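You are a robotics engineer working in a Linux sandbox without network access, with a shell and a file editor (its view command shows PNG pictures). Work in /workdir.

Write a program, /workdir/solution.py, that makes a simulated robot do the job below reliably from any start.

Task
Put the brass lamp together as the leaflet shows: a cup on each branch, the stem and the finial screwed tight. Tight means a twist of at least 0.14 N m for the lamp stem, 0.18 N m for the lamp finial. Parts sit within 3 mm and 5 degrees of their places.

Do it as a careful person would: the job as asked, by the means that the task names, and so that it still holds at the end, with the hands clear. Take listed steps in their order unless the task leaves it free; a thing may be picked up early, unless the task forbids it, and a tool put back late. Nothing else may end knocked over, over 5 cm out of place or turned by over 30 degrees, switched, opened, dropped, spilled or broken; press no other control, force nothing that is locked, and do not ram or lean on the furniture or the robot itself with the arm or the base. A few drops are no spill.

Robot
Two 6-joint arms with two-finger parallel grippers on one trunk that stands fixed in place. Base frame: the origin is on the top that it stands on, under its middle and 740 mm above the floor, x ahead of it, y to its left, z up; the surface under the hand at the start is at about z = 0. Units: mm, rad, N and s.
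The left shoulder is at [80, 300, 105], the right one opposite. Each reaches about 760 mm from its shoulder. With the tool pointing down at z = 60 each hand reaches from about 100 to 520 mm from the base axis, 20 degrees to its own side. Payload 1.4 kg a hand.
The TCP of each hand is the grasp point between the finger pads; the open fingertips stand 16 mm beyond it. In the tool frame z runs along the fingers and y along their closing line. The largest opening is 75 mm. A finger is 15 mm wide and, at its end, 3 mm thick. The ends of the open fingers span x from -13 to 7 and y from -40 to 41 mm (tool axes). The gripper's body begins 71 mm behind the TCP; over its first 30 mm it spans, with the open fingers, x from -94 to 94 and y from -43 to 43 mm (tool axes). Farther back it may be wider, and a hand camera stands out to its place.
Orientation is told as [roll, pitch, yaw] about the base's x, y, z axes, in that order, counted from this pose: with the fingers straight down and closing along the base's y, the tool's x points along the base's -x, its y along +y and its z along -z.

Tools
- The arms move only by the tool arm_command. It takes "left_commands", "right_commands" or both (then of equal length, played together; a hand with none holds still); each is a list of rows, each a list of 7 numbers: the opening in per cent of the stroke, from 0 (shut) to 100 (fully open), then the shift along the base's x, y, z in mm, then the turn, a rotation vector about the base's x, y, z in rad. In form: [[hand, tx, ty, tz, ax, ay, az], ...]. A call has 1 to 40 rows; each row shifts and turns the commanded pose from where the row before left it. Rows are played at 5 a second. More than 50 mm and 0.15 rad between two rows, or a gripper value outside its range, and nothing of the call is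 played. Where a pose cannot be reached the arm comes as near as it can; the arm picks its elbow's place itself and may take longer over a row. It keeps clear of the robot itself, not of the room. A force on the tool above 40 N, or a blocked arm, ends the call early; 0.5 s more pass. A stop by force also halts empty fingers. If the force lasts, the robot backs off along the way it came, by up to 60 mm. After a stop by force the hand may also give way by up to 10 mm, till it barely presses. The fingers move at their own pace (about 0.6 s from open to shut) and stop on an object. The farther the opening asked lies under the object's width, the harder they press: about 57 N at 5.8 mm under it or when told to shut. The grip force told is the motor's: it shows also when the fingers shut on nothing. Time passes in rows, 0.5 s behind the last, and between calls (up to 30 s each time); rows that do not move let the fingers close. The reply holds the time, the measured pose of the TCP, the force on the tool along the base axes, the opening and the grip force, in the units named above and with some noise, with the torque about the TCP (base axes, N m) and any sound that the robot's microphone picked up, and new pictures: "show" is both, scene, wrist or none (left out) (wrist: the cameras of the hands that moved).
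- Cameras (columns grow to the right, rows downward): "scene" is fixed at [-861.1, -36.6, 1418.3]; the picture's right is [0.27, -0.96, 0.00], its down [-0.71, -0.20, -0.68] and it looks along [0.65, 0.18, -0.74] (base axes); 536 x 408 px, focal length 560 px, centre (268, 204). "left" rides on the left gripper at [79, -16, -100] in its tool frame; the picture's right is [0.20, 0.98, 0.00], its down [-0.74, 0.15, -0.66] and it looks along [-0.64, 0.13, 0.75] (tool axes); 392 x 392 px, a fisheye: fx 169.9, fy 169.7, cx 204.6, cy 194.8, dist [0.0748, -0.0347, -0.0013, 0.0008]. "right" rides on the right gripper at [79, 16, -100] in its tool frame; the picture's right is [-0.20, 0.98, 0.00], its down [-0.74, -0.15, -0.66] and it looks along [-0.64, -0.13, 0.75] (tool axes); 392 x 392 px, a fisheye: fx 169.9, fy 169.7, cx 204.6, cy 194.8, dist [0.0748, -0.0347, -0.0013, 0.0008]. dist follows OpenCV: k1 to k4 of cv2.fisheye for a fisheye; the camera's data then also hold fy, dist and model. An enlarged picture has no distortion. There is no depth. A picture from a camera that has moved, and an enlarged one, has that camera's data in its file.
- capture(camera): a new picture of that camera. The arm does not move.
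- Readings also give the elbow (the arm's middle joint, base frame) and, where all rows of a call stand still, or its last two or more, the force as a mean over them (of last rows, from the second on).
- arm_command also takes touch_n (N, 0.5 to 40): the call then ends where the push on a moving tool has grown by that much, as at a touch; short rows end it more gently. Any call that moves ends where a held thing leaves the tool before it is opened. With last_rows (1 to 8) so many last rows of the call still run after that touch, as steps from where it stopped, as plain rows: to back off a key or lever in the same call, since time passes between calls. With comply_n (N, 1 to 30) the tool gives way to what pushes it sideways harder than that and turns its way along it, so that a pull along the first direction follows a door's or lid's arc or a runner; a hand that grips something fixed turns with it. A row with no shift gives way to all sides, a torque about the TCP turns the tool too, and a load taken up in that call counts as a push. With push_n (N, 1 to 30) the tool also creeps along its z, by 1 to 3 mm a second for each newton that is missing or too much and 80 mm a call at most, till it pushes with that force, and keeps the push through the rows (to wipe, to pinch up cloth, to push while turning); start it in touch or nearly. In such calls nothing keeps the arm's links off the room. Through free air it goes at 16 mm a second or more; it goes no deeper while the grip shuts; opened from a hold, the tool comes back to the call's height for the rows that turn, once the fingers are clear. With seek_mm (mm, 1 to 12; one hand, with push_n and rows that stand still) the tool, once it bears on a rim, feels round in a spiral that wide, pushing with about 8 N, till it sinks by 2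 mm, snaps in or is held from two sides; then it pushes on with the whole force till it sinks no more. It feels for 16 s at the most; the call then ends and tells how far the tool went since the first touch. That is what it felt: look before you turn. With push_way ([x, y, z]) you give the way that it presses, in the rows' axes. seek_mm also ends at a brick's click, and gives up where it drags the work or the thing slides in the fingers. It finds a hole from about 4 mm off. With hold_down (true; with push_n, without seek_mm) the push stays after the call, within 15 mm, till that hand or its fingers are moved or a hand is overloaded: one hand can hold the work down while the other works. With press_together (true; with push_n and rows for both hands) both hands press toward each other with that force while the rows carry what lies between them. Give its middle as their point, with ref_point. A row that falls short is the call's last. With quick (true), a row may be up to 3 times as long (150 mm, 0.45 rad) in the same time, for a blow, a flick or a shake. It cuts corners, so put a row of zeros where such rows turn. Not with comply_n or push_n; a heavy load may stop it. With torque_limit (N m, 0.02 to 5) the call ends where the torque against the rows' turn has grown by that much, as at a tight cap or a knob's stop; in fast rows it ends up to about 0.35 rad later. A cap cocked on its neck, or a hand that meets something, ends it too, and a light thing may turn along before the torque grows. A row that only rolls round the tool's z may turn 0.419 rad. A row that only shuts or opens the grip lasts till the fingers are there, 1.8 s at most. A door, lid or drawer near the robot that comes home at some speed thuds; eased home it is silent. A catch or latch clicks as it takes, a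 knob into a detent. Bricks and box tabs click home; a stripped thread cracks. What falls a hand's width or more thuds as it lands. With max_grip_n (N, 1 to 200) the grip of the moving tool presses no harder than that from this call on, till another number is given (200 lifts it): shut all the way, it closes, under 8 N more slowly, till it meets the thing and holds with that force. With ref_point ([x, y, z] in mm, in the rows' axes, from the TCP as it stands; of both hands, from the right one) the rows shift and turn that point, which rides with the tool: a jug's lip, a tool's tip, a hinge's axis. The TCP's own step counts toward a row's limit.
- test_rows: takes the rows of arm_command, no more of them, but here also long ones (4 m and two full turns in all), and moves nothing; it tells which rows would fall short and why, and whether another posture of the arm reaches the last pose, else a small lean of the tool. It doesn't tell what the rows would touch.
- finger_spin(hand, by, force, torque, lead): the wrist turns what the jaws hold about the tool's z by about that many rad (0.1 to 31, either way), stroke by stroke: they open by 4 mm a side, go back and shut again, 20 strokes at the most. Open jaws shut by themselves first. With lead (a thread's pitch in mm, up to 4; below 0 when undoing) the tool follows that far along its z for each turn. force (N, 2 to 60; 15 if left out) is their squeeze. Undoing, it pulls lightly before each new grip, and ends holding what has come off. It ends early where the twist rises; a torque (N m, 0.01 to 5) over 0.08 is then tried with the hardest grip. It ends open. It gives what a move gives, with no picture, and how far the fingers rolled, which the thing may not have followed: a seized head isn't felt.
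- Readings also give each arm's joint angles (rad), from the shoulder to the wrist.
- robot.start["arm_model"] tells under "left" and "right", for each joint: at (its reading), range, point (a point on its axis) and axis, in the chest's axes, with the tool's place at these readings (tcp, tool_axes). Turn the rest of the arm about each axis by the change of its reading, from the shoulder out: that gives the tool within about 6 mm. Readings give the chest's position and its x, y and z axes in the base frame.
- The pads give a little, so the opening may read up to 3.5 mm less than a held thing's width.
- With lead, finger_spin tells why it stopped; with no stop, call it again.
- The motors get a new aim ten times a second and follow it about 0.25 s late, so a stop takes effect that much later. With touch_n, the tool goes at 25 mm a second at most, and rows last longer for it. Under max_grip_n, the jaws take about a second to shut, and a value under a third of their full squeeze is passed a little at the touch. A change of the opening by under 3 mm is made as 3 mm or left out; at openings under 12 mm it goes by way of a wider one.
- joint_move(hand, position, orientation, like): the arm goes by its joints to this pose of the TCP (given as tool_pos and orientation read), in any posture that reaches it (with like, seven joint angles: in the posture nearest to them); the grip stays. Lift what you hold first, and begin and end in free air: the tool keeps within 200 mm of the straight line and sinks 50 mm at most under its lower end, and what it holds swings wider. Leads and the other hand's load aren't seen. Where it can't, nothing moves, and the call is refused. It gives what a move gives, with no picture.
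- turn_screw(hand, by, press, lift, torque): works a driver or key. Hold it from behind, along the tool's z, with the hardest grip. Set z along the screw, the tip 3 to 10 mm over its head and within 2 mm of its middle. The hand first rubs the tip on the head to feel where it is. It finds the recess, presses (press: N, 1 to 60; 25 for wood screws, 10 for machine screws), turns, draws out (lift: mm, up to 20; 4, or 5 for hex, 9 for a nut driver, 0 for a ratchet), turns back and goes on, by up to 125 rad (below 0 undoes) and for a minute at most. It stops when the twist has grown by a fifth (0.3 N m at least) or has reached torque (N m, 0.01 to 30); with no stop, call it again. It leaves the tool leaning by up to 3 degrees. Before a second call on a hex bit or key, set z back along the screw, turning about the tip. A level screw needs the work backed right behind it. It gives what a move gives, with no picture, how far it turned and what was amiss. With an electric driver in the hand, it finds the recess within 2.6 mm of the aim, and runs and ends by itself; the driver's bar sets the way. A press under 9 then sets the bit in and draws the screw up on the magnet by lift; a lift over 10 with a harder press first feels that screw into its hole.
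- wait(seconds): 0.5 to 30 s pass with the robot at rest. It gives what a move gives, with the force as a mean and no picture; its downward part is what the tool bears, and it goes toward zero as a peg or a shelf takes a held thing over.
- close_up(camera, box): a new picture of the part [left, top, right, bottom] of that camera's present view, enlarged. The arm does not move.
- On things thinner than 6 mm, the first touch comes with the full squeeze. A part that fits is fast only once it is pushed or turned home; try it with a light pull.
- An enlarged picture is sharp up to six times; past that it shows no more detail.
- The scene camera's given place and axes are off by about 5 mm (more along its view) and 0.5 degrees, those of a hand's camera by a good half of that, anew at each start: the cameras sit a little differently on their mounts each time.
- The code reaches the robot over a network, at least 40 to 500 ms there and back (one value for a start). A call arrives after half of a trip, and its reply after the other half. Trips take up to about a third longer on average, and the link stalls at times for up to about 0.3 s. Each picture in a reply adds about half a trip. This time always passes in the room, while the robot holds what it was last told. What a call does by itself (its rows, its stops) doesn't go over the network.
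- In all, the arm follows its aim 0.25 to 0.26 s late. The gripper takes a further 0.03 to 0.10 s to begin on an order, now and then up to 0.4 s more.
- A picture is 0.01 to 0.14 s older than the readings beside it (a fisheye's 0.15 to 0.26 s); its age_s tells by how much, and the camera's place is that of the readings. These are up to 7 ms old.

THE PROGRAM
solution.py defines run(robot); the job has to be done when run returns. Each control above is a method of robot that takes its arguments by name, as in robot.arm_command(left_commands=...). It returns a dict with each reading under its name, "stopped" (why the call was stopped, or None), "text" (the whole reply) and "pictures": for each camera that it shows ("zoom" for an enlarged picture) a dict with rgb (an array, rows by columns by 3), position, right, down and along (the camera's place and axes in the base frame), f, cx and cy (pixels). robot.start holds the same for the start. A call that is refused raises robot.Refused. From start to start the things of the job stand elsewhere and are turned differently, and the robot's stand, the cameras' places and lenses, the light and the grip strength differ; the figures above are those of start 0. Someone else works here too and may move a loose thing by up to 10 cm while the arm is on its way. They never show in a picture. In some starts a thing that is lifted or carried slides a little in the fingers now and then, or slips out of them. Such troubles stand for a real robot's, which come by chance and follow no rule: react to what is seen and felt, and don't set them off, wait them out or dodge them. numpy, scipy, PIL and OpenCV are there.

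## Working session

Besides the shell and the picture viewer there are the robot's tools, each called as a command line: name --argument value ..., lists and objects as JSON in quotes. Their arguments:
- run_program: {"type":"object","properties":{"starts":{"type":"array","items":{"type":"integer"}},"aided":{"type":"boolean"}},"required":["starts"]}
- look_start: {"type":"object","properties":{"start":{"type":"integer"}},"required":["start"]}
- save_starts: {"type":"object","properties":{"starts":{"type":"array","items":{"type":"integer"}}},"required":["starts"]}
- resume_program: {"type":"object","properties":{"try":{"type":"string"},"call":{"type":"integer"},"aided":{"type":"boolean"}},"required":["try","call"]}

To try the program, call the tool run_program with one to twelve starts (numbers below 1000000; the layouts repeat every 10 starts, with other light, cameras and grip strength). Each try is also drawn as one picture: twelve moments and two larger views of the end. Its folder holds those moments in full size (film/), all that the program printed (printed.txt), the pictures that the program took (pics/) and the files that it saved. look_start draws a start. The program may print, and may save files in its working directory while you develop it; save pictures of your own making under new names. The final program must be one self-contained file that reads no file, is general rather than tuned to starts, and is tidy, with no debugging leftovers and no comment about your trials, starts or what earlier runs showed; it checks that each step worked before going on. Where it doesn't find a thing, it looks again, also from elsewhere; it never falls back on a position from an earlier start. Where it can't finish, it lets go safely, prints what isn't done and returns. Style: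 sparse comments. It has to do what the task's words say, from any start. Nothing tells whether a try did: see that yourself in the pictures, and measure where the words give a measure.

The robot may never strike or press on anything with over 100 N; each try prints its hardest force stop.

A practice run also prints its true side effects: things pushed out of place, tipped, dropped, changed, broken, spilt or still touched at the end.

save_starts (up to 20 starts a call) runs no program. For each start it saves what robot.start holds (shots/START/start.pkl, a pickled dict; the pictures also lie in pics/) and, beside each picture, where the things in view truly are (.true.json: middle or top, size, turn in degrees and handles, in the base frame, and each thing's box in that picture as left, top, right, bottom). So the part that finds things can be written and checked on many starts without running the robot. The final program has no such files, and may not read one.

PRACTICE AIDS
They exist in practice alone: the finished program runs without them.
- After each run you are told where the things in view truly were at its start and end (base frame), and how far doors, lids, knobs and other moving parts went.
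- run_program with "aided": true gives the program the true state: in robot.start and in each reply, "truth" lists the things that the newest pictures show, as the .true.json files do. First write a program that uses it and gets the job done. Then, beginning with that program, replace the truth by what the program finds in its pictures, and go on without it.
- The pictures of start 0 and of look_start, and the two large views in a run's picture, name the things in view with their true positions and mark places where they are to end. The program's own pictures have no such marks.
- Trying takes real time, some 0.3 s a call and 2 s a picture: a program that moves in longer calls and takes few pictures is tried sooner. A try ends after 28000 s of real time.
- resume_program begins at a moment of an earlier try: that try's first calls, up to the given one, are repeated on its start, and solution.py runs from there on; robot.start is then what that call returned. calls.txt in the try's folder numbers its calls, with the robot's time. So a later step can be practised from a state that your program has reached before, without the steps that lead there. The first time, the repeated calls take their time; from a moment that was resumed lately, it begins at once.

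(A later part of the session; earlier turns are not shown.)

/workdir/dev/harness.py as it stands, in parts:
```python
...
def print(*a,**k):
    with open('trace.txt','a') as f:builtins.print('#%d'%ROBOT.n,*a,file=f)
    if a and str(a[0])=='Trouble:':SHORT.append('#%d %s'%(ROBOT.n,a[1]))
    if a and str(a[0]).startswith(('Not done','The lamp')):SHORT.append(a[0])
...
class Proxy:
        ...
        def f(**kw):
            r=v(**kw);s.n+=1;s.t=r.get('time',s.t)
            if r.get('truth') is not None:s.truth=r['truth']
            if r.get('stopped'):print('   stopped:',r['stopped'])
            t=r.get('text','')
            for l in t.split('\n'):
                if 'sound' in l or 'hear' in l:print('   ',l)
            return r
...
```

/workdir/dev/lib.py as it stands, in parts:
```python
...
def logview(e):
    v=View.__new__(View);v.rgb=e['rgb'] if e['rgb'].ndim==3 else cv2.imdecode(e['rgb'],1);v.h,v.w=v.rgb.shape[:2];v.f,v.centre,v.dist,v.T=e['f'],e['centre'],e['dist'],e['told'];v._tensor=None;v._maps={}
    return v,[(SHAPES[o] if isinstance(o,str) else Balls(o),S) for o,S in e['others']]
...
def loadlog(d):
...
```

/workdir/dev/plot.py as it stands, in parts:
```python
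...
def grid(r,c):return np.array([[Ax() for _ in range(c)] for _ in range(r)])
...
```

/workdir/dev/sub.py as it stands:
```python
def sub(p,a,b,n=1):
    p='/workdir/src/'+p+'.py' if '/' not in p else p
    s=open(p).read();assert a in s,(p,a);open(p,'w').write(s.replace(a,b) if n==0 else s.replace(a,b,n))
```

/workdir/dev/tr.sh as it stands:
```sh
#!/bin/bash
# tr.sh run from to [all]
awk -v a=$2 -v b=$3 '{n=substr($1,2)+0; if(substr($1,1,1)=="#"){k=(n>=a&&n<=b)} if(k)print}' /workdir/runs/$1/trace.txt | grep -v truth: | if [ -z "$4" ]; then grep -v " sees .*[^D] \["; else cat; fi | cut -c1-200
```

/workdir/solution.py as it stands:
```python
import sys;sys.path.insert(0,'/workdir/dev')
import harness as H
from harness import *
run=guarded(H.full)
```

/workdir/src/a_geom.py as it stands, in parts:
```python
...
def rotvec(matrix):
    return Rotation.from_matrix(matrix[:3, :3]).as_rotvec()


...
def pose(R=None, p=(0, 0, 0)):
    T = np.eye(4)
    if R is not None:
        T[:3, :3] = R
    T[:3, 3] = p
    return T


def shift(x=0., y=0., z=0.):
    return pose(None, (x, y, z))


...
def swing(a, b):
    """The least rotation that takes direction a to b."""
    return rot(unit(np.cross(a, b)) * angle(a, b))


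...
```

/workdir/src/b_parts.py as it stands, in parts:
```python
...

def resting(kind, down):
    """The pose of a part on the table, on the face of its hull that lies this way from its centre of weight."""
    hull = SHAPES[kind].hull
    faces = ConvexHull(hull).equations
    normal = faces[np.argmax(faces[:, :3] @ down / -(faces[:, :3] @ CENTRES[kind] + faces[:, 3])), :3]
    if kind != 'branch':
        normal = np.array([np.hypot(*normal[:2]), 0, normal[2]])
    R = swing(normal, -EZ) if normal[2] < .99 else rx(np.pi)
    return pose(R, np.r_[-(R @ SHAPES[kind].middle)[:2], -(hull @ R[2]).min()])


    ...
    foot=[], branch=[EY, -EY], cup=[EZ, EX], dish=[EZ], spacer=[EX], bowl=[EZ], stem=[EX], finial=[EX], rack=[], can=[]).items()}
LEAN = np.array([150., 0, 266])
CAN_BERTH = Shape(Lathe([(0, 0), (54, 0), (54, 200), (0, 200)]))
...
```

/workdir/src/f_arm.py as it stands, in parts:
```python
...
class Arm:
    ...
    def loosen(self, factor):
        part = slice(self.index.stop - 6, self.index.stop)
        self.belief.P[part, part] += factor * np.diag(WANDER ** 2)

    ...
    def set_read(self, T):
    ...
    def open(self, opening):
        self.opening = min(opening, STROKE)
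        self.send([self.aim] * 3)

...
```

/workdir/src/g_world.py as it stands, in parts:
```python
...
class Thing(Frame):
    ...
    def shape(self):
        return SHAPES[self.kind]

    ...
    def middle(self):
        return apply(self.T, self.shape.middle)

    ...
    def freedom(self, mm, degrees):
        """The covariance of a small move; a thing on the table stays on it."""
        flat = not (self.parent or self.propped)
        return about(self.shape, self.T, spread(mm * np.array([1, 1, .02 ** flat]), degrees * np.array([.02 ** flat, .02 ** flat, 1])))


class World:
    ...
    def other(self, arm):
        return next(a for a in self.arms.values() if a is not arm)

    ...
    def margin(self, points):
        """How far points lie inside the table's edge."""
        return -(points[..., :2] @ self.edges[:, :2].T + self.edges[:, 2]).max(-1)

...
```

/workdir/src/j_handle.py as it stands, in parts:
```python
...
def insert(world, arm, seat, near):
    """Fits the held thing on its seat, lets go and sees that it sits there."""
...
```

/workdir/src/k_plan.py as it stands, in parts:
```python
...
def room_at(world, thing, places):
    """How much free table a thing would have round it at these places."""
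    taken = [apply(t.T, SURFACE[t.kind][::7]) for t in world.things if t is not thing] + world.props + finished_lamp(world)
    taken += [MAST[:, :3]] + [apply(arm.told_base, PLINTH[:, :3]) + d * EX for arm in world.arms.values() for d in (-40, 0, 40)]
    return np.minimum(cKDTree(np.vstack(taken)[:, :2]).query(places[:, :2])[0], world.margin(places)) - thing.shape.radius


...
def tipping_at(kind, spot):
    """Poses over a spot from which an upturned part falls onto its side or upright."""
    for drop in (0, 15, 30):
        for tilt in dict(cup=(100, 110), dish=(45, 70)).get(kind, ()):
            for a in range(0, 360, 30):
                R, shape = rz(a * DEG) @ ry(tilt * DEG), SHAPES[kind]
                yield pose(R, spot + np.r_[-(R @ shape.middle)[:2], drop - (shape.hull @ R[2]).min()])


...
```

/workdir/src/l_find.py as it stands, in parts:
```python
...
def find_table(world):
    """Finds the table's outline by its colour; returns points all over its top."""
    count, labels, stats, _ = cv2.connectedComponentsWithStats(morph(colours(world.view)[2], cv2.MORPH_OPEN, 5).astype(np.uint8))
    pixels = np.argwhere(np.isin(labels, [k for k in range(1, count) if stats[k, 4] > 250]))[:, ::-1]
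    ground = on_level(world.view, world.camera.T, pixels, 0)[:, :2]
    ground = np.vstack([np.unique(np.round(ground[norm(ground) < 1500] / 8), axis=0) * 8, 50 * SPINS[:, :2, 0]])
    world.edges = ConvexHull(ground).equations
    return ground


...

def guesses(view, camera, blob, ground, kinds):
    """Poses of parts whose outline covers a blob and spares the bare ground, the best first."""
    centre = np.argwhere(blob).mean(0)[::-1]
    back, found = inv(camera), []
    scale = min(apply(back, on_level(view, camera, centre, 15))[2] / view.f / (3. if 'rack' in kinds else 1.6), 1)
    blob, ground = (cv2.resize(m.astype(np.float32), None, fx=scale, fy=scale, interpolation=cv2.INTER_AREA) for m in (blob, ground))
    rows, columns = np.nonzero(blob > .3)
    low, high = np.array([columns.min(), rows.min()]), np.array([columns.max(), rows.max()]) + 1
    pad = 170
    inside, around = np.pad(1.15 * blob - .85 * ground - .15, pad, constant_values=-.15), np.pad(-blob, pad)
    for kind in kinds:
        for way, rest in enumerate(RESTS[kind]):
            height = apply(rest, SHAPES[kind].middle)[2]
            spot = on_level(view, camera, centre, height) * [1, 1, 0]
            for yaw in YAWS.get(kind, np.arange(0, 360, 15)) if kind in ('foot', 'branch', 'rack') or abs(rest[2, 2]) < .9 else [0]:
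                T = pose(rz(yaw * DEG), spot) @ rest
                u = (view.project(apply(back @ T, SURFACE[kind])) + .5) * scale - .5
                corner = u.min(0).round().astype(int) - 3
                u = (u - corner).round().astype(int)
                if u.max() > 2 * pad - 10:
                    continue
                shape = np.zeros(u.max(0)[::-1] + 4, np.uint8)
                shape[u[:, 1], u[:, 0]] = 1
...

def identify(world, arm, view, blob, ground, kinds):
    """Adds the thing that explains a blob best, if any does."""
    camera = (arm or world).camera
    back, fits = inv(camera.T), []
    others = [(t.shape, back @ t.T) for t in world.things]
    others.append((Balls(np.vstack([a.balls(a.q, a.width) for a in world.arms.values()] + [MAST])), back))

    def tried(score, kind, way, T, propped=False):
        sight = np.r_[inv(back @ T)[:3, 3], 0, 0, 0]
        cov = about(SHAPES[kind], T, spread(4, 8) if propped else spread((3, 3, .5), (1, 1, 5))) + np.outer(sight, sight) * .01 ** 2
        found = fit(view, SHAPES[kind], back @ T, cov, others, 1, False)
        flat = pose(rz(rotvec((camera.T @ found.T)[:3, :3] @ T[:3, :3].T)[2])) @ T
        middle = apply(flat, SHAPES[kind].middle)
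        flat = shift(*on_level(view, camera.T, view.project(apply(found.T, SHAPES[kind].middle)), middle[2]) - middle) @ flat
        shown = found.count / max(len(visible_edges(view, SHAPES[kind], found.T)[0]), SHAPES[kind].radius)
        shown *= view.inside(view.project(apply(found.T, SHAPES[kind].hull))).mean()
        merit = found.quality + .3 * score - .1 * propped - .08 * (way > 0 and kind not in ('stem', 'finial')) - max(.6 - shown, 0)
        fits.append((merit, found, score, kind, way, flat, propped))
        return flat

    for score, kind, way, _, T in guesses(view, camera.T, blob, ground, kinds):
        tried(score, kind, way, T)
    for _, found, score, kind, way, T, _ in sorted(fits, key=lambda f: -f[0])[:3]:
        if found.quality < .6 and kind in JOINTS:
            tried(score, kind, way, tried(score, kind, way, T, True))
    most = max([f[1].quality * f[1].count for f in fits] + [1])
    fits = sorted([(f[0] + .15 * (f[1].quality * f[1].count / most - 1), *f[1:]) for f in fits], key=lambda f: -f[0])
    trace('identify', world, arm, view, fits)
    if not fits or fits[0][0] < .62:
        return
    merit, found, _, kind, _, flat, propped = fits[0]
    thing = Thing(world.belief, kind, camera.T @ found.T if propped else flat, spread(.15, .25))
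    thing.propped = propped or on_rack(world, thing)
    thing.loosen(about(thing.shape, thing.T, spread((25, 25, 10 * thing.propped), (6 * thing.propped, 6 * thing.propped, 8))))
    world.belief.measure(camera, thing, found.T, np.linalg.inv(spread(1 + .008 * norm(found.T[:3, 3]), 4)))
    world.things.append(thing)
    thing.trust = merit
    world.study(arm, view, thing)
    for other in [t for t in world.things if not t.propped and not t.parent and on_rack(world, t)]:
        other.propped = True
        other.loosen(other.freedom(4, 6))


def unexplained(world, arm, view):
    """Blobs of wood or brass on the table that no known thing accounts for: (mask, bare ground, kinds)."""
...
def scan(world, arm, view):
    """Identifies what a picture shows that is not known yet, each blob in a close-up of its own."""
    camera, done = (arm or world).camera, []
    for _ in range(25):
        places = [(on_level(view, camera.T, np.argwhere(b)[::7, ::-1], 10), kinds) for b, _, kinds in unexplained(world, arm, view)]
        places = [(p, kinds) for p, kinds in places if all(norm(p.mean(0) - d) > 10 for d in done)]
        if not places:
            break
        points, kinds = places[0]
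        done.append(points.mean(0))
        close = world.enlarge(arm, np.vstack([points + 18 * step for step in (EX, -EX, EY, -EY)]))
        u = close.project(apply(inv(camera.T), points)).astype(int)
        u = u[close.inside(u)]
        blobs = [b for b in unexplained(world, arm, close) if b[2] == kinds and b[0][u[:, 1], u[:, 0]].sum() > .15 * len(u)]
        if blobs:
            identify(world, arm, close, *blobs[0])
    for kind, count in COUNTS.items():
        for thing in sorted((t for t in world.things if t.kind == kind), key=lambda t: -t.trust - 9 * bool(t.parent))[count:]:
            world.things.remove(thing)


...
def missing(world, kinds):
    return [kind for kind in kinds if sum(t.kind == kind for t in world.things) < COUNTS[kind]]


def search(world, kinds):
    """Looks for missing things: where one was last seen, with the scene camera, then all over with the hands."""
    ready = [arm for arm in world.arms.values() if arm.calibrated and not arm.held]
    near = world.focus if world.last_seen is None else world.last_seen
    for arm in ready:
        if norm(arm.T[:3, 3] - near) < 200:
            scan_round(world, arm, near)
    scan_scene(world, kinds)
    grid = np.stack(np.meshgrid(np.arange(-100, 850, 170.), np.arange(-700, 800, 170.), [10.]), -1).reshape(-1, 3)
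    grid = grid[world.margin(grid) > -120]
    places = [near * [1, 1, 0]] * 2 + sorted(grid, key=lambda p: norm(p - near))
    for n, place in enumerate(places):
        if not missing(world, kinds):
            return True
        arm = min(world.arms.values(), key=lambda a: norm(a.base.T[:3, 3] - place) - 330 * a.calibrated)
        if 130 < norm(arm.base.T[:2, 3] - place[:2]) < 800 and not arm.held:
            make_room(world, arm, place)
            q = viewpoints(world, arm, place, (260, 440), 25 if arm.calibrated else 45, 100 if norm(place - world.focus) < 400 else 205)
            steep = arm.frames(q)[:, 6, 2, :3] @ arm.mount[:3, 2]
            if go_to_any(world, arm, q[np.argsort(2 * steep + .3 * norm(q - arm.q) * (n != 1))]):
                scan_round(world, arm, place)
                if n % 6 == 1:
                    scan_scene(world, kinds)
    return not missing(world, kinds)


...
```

View /workdir/view/a.png

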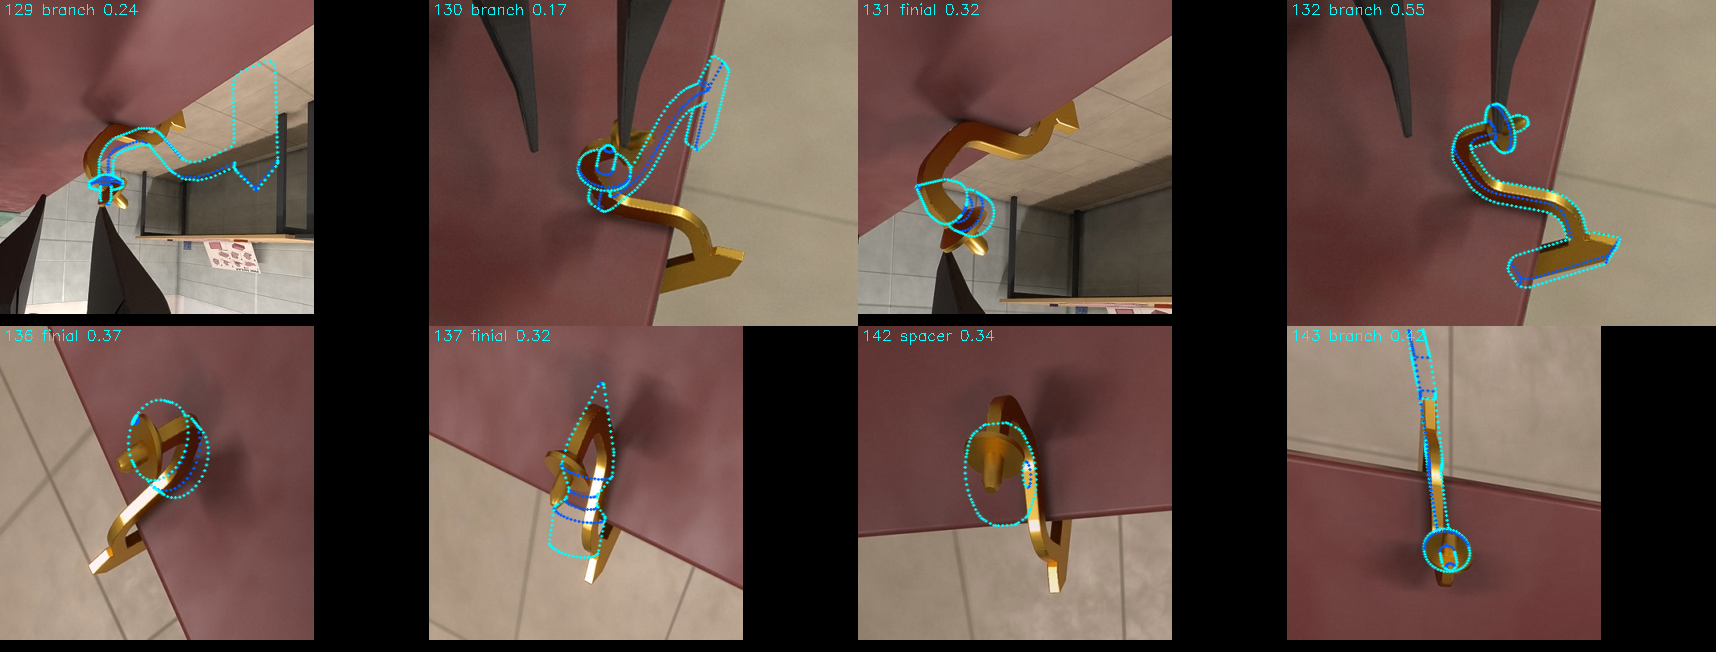

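```bash
cd /workdir/dev; export OMP_NUM_THREADS=1; PYTHONPATH=. python - <<'EOF'
from sub import sub
sub('b_parts','''    R = swing(normal, -EZ) if normal[2] < .99 else rx(np.pi)
    return pose(R, np.r_[-(R @ SHAPES[kind].middle)[:2], -(hull @ R[2]).min()])
''','''    return grounded(kind, swing(normal, -EZ) if normal[2] < .99 else rx(np.pi))
''')
sub('b_parts','''def resting(kind, down):''','''def grounded(kind, R):
    """The pose of a part turned by R, over the origin, with its lowest point on the table."""
    return pose(R, np.r_[-(R @ SHAPES[kind].middle)[:2], -(SHAPES[kind].hull @ R[2]).min()])


def resting(kind, down):''')
sub('b_parts','''    hull = SHAPES[kind].hull
    faces = ConvexHull(hull).equations
''','''    faces = ConvexHull(SHAPES[kind].hull).equations
''')
sub('b_parts','''LEAN = np.array(''','''# how it may lean on something else
PROPPED = {kind: [grounded(kind, ry(a * DEG)) for a in range(15, 180, 15)] for kind in MASS}
PROPPED['branch'] = [grounded('branch', ry(a * DEG) @ rx(b * DEG)) for a in range(-60, 61, 20) for b in range(0, 360, 20)]
LEAN = np.array(''')
sub('k_plan','''                R, shape = rz(a * DEG) @ ry(tilt * DEG), SHAPES[kind]
                yield pose(R, spot + np.r_[-(R @ shape.middle)[:2], drop - (shape.hull @ R[2]).min()])
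''','''                yield shift(*spot + drop * EZ) @ grounded(kind, rz(a * DEG) @ ry(tilt * DEG))
''')
sub('k_plan','''query(places[:, :2])[0], world.margin(places)) - thing.shape.radius''','''query(places[:, :2])[0], world.margin(places) - 30) - thing.shape.radius''')
sub('l_find','''    world.edges = ConvexHull(ground).equations
''','''    # the table's side has the same colour and makes the top look wider
    world.edges = ConvexHull(ground).equations + [0, 0, 30]
''')
sub('l_find','''grid = grid[world.margin(grid) > -120]''','''grid = grid[world.margin(grid) > -150]''')
sub('l_find','''def guesses(view, camera, blob, ground, kinds):''','''def guesses(view, camera, blob, ground, kinds, rests):''')
sub('l_find','''        for way, rest in enumerate(RESTS[kind]):''','''        yaws = YAWS[kind] if kind in YAWS and rests is RESTS else np.arange(0, 360, 15)
        for way, rest in enumerate(rests[kind]):''')
sub('l_find','''            for yaw in YAWS.get(kind, np.arange(0, 360, 15)) if kind in ('foot', 'branch', 'rack') or abs(rest[2, 2]) < .9 else [0]:''','''            for yaw in yaws if kind in ('foot', 'branch', 'rack') or abs(rest[2, 2]) < .99 else [0]:''')
sub('l_find','''def identify(world, arm, view, blob, ground, kinds):
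    """Adds the thing that explains a blob best, if any does."""''','''def identify(world, arm, view, blob, ground, kinds, rests):
    """Adds the thing that explains a blob best; tells whether any does."""''')
sub('l_find','''np.outer(sight, sight) * .01 ** 2''','''np.outer(sight, sight) * depth ** 2''')
sub('l_find','''    back, fits = inv(camera.T), []
''','''    back, fits, depth = inv(camera.T), [], .06 if arm and rests is PROPPED else .01
''')
sub('l_find','''    for score, kind, way, _, T in guesses(view, camera.T, blob, ground, kinds):
        tried(score, kind, way, T)
    for _, found, score, kind, way, T, _ in sorted(fits, key=lambda f: -f[0])[:3]:
        if found.quality < .6 and kind in JOINTS:
            tried(score, kind, way, tried(score, kind, way, T, True))
''','''    for score, kind, way, _, T in guesses(view, camera.T, blob, ground, kinds, rests):
        tried(score, kind, way, T, rests is PROPPED)
    for _, found, score, kind, way, T, _ in sorted(fits, key=lambda f: -f[0])[:3]:
        if rests is PROPPED:
            tried(score, kind, way, camera.T @ found.T, True)
        elif found.quality < .6 and kind in JOINTS:
            tried(score, kind, way, tried(score, kind, way, T, True))
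''')
sub('l_find','''    if not fits or fits[0][0] < .62:
        return
''','''    if not fits or fits[0][0] < .62:
        return False
''')
sub('l_find','''        other.loosen(other.freedom(4, 6))
''','''        other.loosen(other.freedom(4, 6))
    return True
''')
sub('l_find','''        if blobs:
            identify(world, arm, close, *blobs[0])
''','''        if blobs and not identify(world, arm, close, *blobs[0], RESTS) and world.last_seen is not None:
            identify(world, arm, close, *blobs[0][:2], missing(world, [k for k in kinds if k in JOINTS]), PROPPED)
''')
EOF
cat > t3.py <<'EOF'
import sys;sys.path.insert(0,'/workdir/dev')
from harness import *
import harness as H,builtins
H.print=builtins.print
class L0:
    def __len__(s):return 0
    def append(s,e):pass
H.LOG=L0()
L=loadlog('../runs/041_start124')
for i in (131,132,136,137,142,143,144,145,149):
    w=pickle.load(open('../runs/041_start124/ck236.pkl','rb'));e=L[i];v,_=logview(e);arm=w.arms.get(e['side'])
    if arm:arm.set_read(v.T@inv(arm.mount))
    b=unexplained(w,arm,v);t0=time.time()
    if not b:builtins.print(i,'no blob');continue
    ok=identify(w,arm,v,*b[0][:2],['branch'],PROPPED)
    t=w.things[-1];builtins.print(i,e['side'],ok,t.middle.round(),(rotvec(t.T)/DEG).round(),'%.1fs'%(time.time()-t0))
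EOF
python t3.py
```

```text
 [0] identify 261.0 570.0 14.0 branch66p 0.23(q0.31 s0.37) branch41p 0.22(q0.29 s0.38) branch49p 0.22(q0.31 s0.35)
131 left False [696. 349.   7.] [-54. -85.  79.] 2.5s
 [0] identify 236.0 559.0 -1.0 branch0p 0.73(q0.66 s0.58) branch0p 0.73(q0.66 s0.58) branch1p 0.65(q0.66 s0.57)
 [0] scene sees branch q0.67 n341 s0.1  [-0.4 -0.5 -0.3] [-0.  0. -0.]
132 scene True [236. 559.  -1.] [-21. -51. -42.] 3.8s
 [0] identify 238.0 554.0 25.0 branch121p 0.21(q0.25 s0.47) branch101p 0.21(q0.22 s0.57) branch120p 0.21(q0.24 s0.50)
136 left False [696. 349.   7.] [-54. -85.  79.] 4.5s
 [0] identify 244.0 587.0 15.0 branch37p 0.26(q0.32 s0.40) branch37p 0.26(q0.32 s0.40) branch123p 0.17(q0.26 s0.43)
137 left False [696. 349.   7.] [-54. -85.  79.] 4.4s
 [0] identify 220.0 564.0 50.0 branch11p 0.25(q0.25 s0.61) branch11p 0.24(q0.24 s0.61) branch101p 0.18(q0.22 s0.53)
142 left False [696. 349.   7.] [-54. -85.  79.] 4.3s
 [0] identify 244.0 564.0 2.0 branch100p 0.34(q0.36 s0.52) branch72p 0.33(q0.34 s0.55) branch72p 0.32(q0.34 s0.55)
143 left False [696. 349.   7.] [-54. -85.  79.] 4.4s
 [0] identify 238.0 564.0 -1.0 branch0p 0.28(q0.43 s0.38) branch18p 0.21(q0.46 s0.33) branch0p 0.19(q0.38 s0.38)
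144 left False [696. 349.   7.] [-54. -85.  79.] 1.2s
 [0] identify 236.0 560.0 -0.0 branch0p 0.73(q0.66 s0.57) branch0p 0.73(q0.66 s0.57) branch1p 0.66(q0.66 s0.58)
 [0] scene sees branch q0.66 n342 s0.0  [-0.3 -0.3 -0.2] [-0.  0. -0.]
145 scene True [236. 560.  -0.] [-21. -51. -42.] 3.9s
 [0] identify 244.0 579.0 8.0 branch112p 0.42(q0.49 s0.38) branch112p 0.40(q0.47 s0.38) branch65p 0.37(q0.42 s0.45)
149 left False [696. 349.   7.] [-54. -85.  79.] 4.3s
```

```bash
cd /workdir/dev; export OMP_NUM_THREADS=1; PYTHONPATH=. python - <<'EOF'
from sub import sub
sub('l_find','''and world.last_seen is not None:
            identify(''','''and (world.last_seen is not None or world.setbacks):
            identify(''')
EOF
grep "twist\|stroke" ../runs/041_start120/trace.txt | cut -c1-150 | awk 'NR>6' | awk '{ if ($2=="twist") printf "%s:%s(%s,%s) ", $3,$4,$(NF-2),$NF; else print "\n" $0}' | cut -c1-900; echo; ./tr.sh 041_start121 105 140 all | cut -c1-150 | tail -22;  ./tr.sh 041_start135 120 150 | cut -c1-150
```

```text
#652 stroke 130 None [-0.06 -0.11  0.01] 28.1 [0.82 0.75 0.01]

#659 stroke 130 None [-0.11 -0.23  0.02] 27.4 [0.84 0.31 0.01]

#666 stroke 36 stopped in row 8 (left hand): the torque grew by the amount asked; the commanded pose is now the measured one [-0.24 -0.16 -0.28] 28.1 
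40:0.16(149.0,-32.0) 43:0.13(149.0,-32.0) 47:0.11(149.0,-32.0) 50:0.14(147.0,-32.0) 54:0.27(144.0,-32.0) 57:0.4(143.0,-32.0) 59:0.44(143.0,-32.0) 
#881 stroke 90 None [ 0.08 -0.05  0.02] 25.3 [0.08 7.23 0.  ]

#888 stroke 90 None [-0.04 -0.18  0.04] 25.1 [0.1  7.09 0.  ]

#896 stroke 90 None [-0.07  0.07 -0.08] 25.5 [0.16 6.88 0.  ]

#904 stroke 90 None [-0.04 -0.06  0.04] 24.9 [0.15 6.59 0.  ]

#912 stroke 89 None [ 0.14 -0.14  0.01] 25.3 [0.14 6.4  0.  ]

#920 stroke 89 None [-0.05 -0.03 -0.01] 24.9 [0.15 6.09 0.  ]

#927 stroke 90 None [-0.02  0.01  0.05] 25.5 [0.14 5.83 0.  ]

#934 stroke 90 None [ 0.09 -0.08  0.03] 24.9 [0.14 5.47 0.  ]

#942 stroke 89 None [ 0.03 -0.03 -0.01] 25.5 [0.15 5.2  0.  ]

#949 stroke 89 None [ 0.1  -0.02  0.09] 24.9 [0.16 4.88 0.  ]

#957 stroke 89 None [ 0.15 -0.1   0.04] 25.3 [0.17 4.58 0.  ]

#964 stroke 90 None [ 0.07 -0.02  0.04] 24.9 [0.15 4.24 0.  ]

#972 stroke 90 None [-0.06 -0.13  0.02] 25.5 [0.11 3.92 0.  ]

#979 stroke 90 None [0.02 0.03 0.01] 24.8 [0.1  3.55 0.  ]

#987 stroke 90 None [ 0.08 -0.03  0.04] 25.5 [0.09 3.29 0.  ]

#995 stroke 90 None [-0.1  -0.02  0.08] 24.8 [0.08 2.94 0.  ]

#1003 stroke 90 None [-0.1  -0.03  0.03] 25.5 [0.12 2.61 0.  ]

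#1011 stroke 90 None [0.12 0.19 0.1 ] 24.9 [0.11 2.33 0.  ]

#1019 stroke 90 None [0.11 0.04 0.01] 25.5 [0.07 2.08 0.  ]

#1026 stroke 90 None [-0.06  0.01  0.03] 24.9 [0.09 1.73 0.  ]

#1033 stroke 90 None [ 0.08 -0.02  0.03] 25.5 [0.09 1.39 0.  ]

#1041 stroke 90 None [-0.07 -0.05 -0.01] 24.9 [0.06 1.11 0.  ]

#1048 stroke 90 None [ 0.09 -0.02  0.02] 25.5 [0.06 0.77 0.  ]

#1056 stroke 90 None [ 0.02 -0.01  0.04] 24.8 [0.06 0.44 0.  ]

#1064 stroke 16 stopped in row 4 (left hand): the torque grew by the amount asked; the commanded pose is now the measured one [-0.17 -0.02 -0.1 ] 25.5
20:0.09(143.0,-57.0) 23:0.12(143.0,-57.0) 27:0.08(143.0,-58.0) 30:0.0(143.0,-58.0) 34:0.1(143.0,-58.0) 37:0.07(143.0,-62.0) 41:0.07(143.0,-64.0) 44:0.23(142.0,-67.0) 48:0.11(142.0,-70.0) 51:0.21(142.0,-73.0) 55:0.28(142.0,-76.0) 58:0.24(142.0,-77.0) 62:0.21(142.0,-79.0) 65:0.22(141.0,-80.0) 69:0.21(141.0,-81.0) 72:0.24(140.0,-84.0) 76:0.16(139.0,-86.0) 79:0.23(138.0,-88.0) 83:0.24(137.0,-89.0) 86:0.14(137.0,-90.0) 4:0.19(137.0,-90.0) 7:0.23(137.0,-90.0) 10:0.1(137.0,-90.0) 14:0.17(137.0,-91.0) 

#118  [55] identify 209.0 305.0 17.0 cup0 0.96(q0.71 s0.82) cup1 0.49(q0.38 s0.93) cup1 0.42(q0.32 s0.93)
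#118  [56] left sees cup q0.71 n209 s1.1  [-0.1 -0.   1.1] [ 0.2  0.  -0. ]
#119 --- checkpoint 119 t=83 cpu=27
#120 --- checkpoint 120 t=83 cpu=29
#120 scores [[22.0, -30.0, 13.0, 21.0, 24.0], [27.0, 21.0, -30.0, 19.0, 28.0], [21.0, 28.0, 29.0, 19.0, -30.0], [23.0, -30.0, -30.0, 17.0, 24.0], [22.
#120 carry left branch [535. 220.  21.] to [366. 190.  87.] True 29.2 5.6
#123  [57] left sees branch q0.66 n281 s2.4  [ 0.4  0.6 -2.2] [-0.2  0.   0.3]
#125  [58] left sees branch q0.65 n277 s2.3  [ 0.3  0.5 -1. ] [-0.2  0.1  0.1]
#127  [59] left sees branch q0.64 n278 s1.2  [-0.4 -0.2  0.3] [ 0.   0.2 -0.1]
#129  [60] left sees branch q0.65 n275 s1.3  [-0.4  0.2 -0.2] [ 0.   0.1 -0.1]
#131 gripped 5.6 5.2 52.0
#133  [61] left sees branch q0.68 n251 s1.0  [ 0.2 -0.9  1.2] [-0.3 -0.1 -0.1]
#133 in hand [ 0.1  -0.76  0.89 -0.27 -0.13 -0.04] 5.2 [-1.   0.6 -1.4]
#136  [62] left sees branch q0.26 n251 s4.8 BAD [-1.9  1.  -0.3] [0.9 3.9 1.7]
#137  [63] scene sees branch q0.80 n165 s4.3  [-16.8   3.7 -15. ] [ 0.8 24.4 -0.4]
#137  [64] scene sees branch q0.80 n165 s3.7  [-16.6   3.8 -14.6] [ 0.8 24.4 -0.5]
#138  [65] left sees branch q0.68 n278 s2.5  [-2.4 -1.3 -8. ] [-0.4 -1.   0.4]
#138 Trouble: the branch cannot be set down as it is held
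#124  [66] identify 736.0 335.0 13.0 finial1 1.00(q0.75 s0.82) finial1 0.99(q0.75 s0.79) finial1 0.97(q0.75 s0.74)
#125 --- checkpoint 125 t=141 cpu=32
#125 carry left finial [736. 335.  12.] to [260. 451.  14.] False 0.3 58.0
#137 gripped 58.0 0.0 38.2
#139 Trouble: missed the finial
#141 doubt finial [736. 335.  12.] 0.0
#145  [74] identify 813.0 307.0 12.0 finial1 0.94(q0.65 s0.97) finial1 0.91(q0.66 s0.84) finial1 0.34(q0.21 s0.73)
#145 --- checkpoint 145 t=174 cpu=46
#145 rake [[ -0.2   -0.35   0.91 793.04]
 [ -0.87   0.5   -0.   305.25]
 [ -0.46  -0.79  -0.41  28.57]
 [  0.     0.     0.     1.  ]] 4.161338415991287 left -180
```

```bash
cd /workdir; ls; ls dev; wc -l src/*.py; cat dev/build.py; ls runs | tail -20
```

```text
dev
pics
runs
shots
solution.py
src
start0
view
__pycache__
batch.py
build.py
built_1.py
cal0.pkl
cal0.py
cal1.py
cal2.py
cal3.py
conv.py
data.py
dry.py
e1.py
ex.py
exp.py
geo0.pkl
geo0.py
geo1.py
geo2.py
grect.py
harness.py
kin.py
kin0.py
layout0.json
layout1.json
layout2.json
layout3.json
layout4.json
layout5.json
layout6.json
layout7.json
layout8.json
layout9.json
leaf.py
lib.py
mont.py
mos.py
ortho.py
plot.py
pm.py
reach.py
rect.py
selfc.py
selfd.py
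show.py
sim.py
sl.py
sol_full.py
src_bak1
src_bak2
src_bak3
src_bak4
src_bak5
src_bak6
src_bak7
sub.py
t.py
t2.py
t3.py
t_.py
t_polish.py
t_q.py
tr.sh
   256 src/a_geom.py
    82 src/b_parts.py
   211 src/c_vision.py
   114 src/d_body.py
    90 src/e_belief.py
   191 src/f_arm.py
   283 src/g_world.py
   134 src/h_moves.py
   169 src/i_grasps.py
   268 src/j_handle.py
   202 src/k_plan.py
   390 src/l_find.py
   233 src/m_main.py
  2623 total
import glob,re,sys
parts=[open(f).read().strip('\n') for f in sorted(glob.glob('/workdir/src/[a-z]_*.py'))]
text='\n\n\n'.join(parts)+'\n'
text=re.sub(r'^ *trace\(.*\n','',text,flags=re.M)
compile(text,'solution','exec')
out=sys.argv[1] if len(sys.argv)>1 else '/workdir/solution.py'
open(out,'w').write(text);print(len(text.split('\n')),'lines ->',out)
039_start103
039_start106
039_start110
039_start111
039_start112
039_start118
040_start114
040_start116
040_start119
040_start122
040_start125
040_start127
041_start117
041_start120
041_start121
041_start123
041_start124
041_start128
041_start132
041_start135
```

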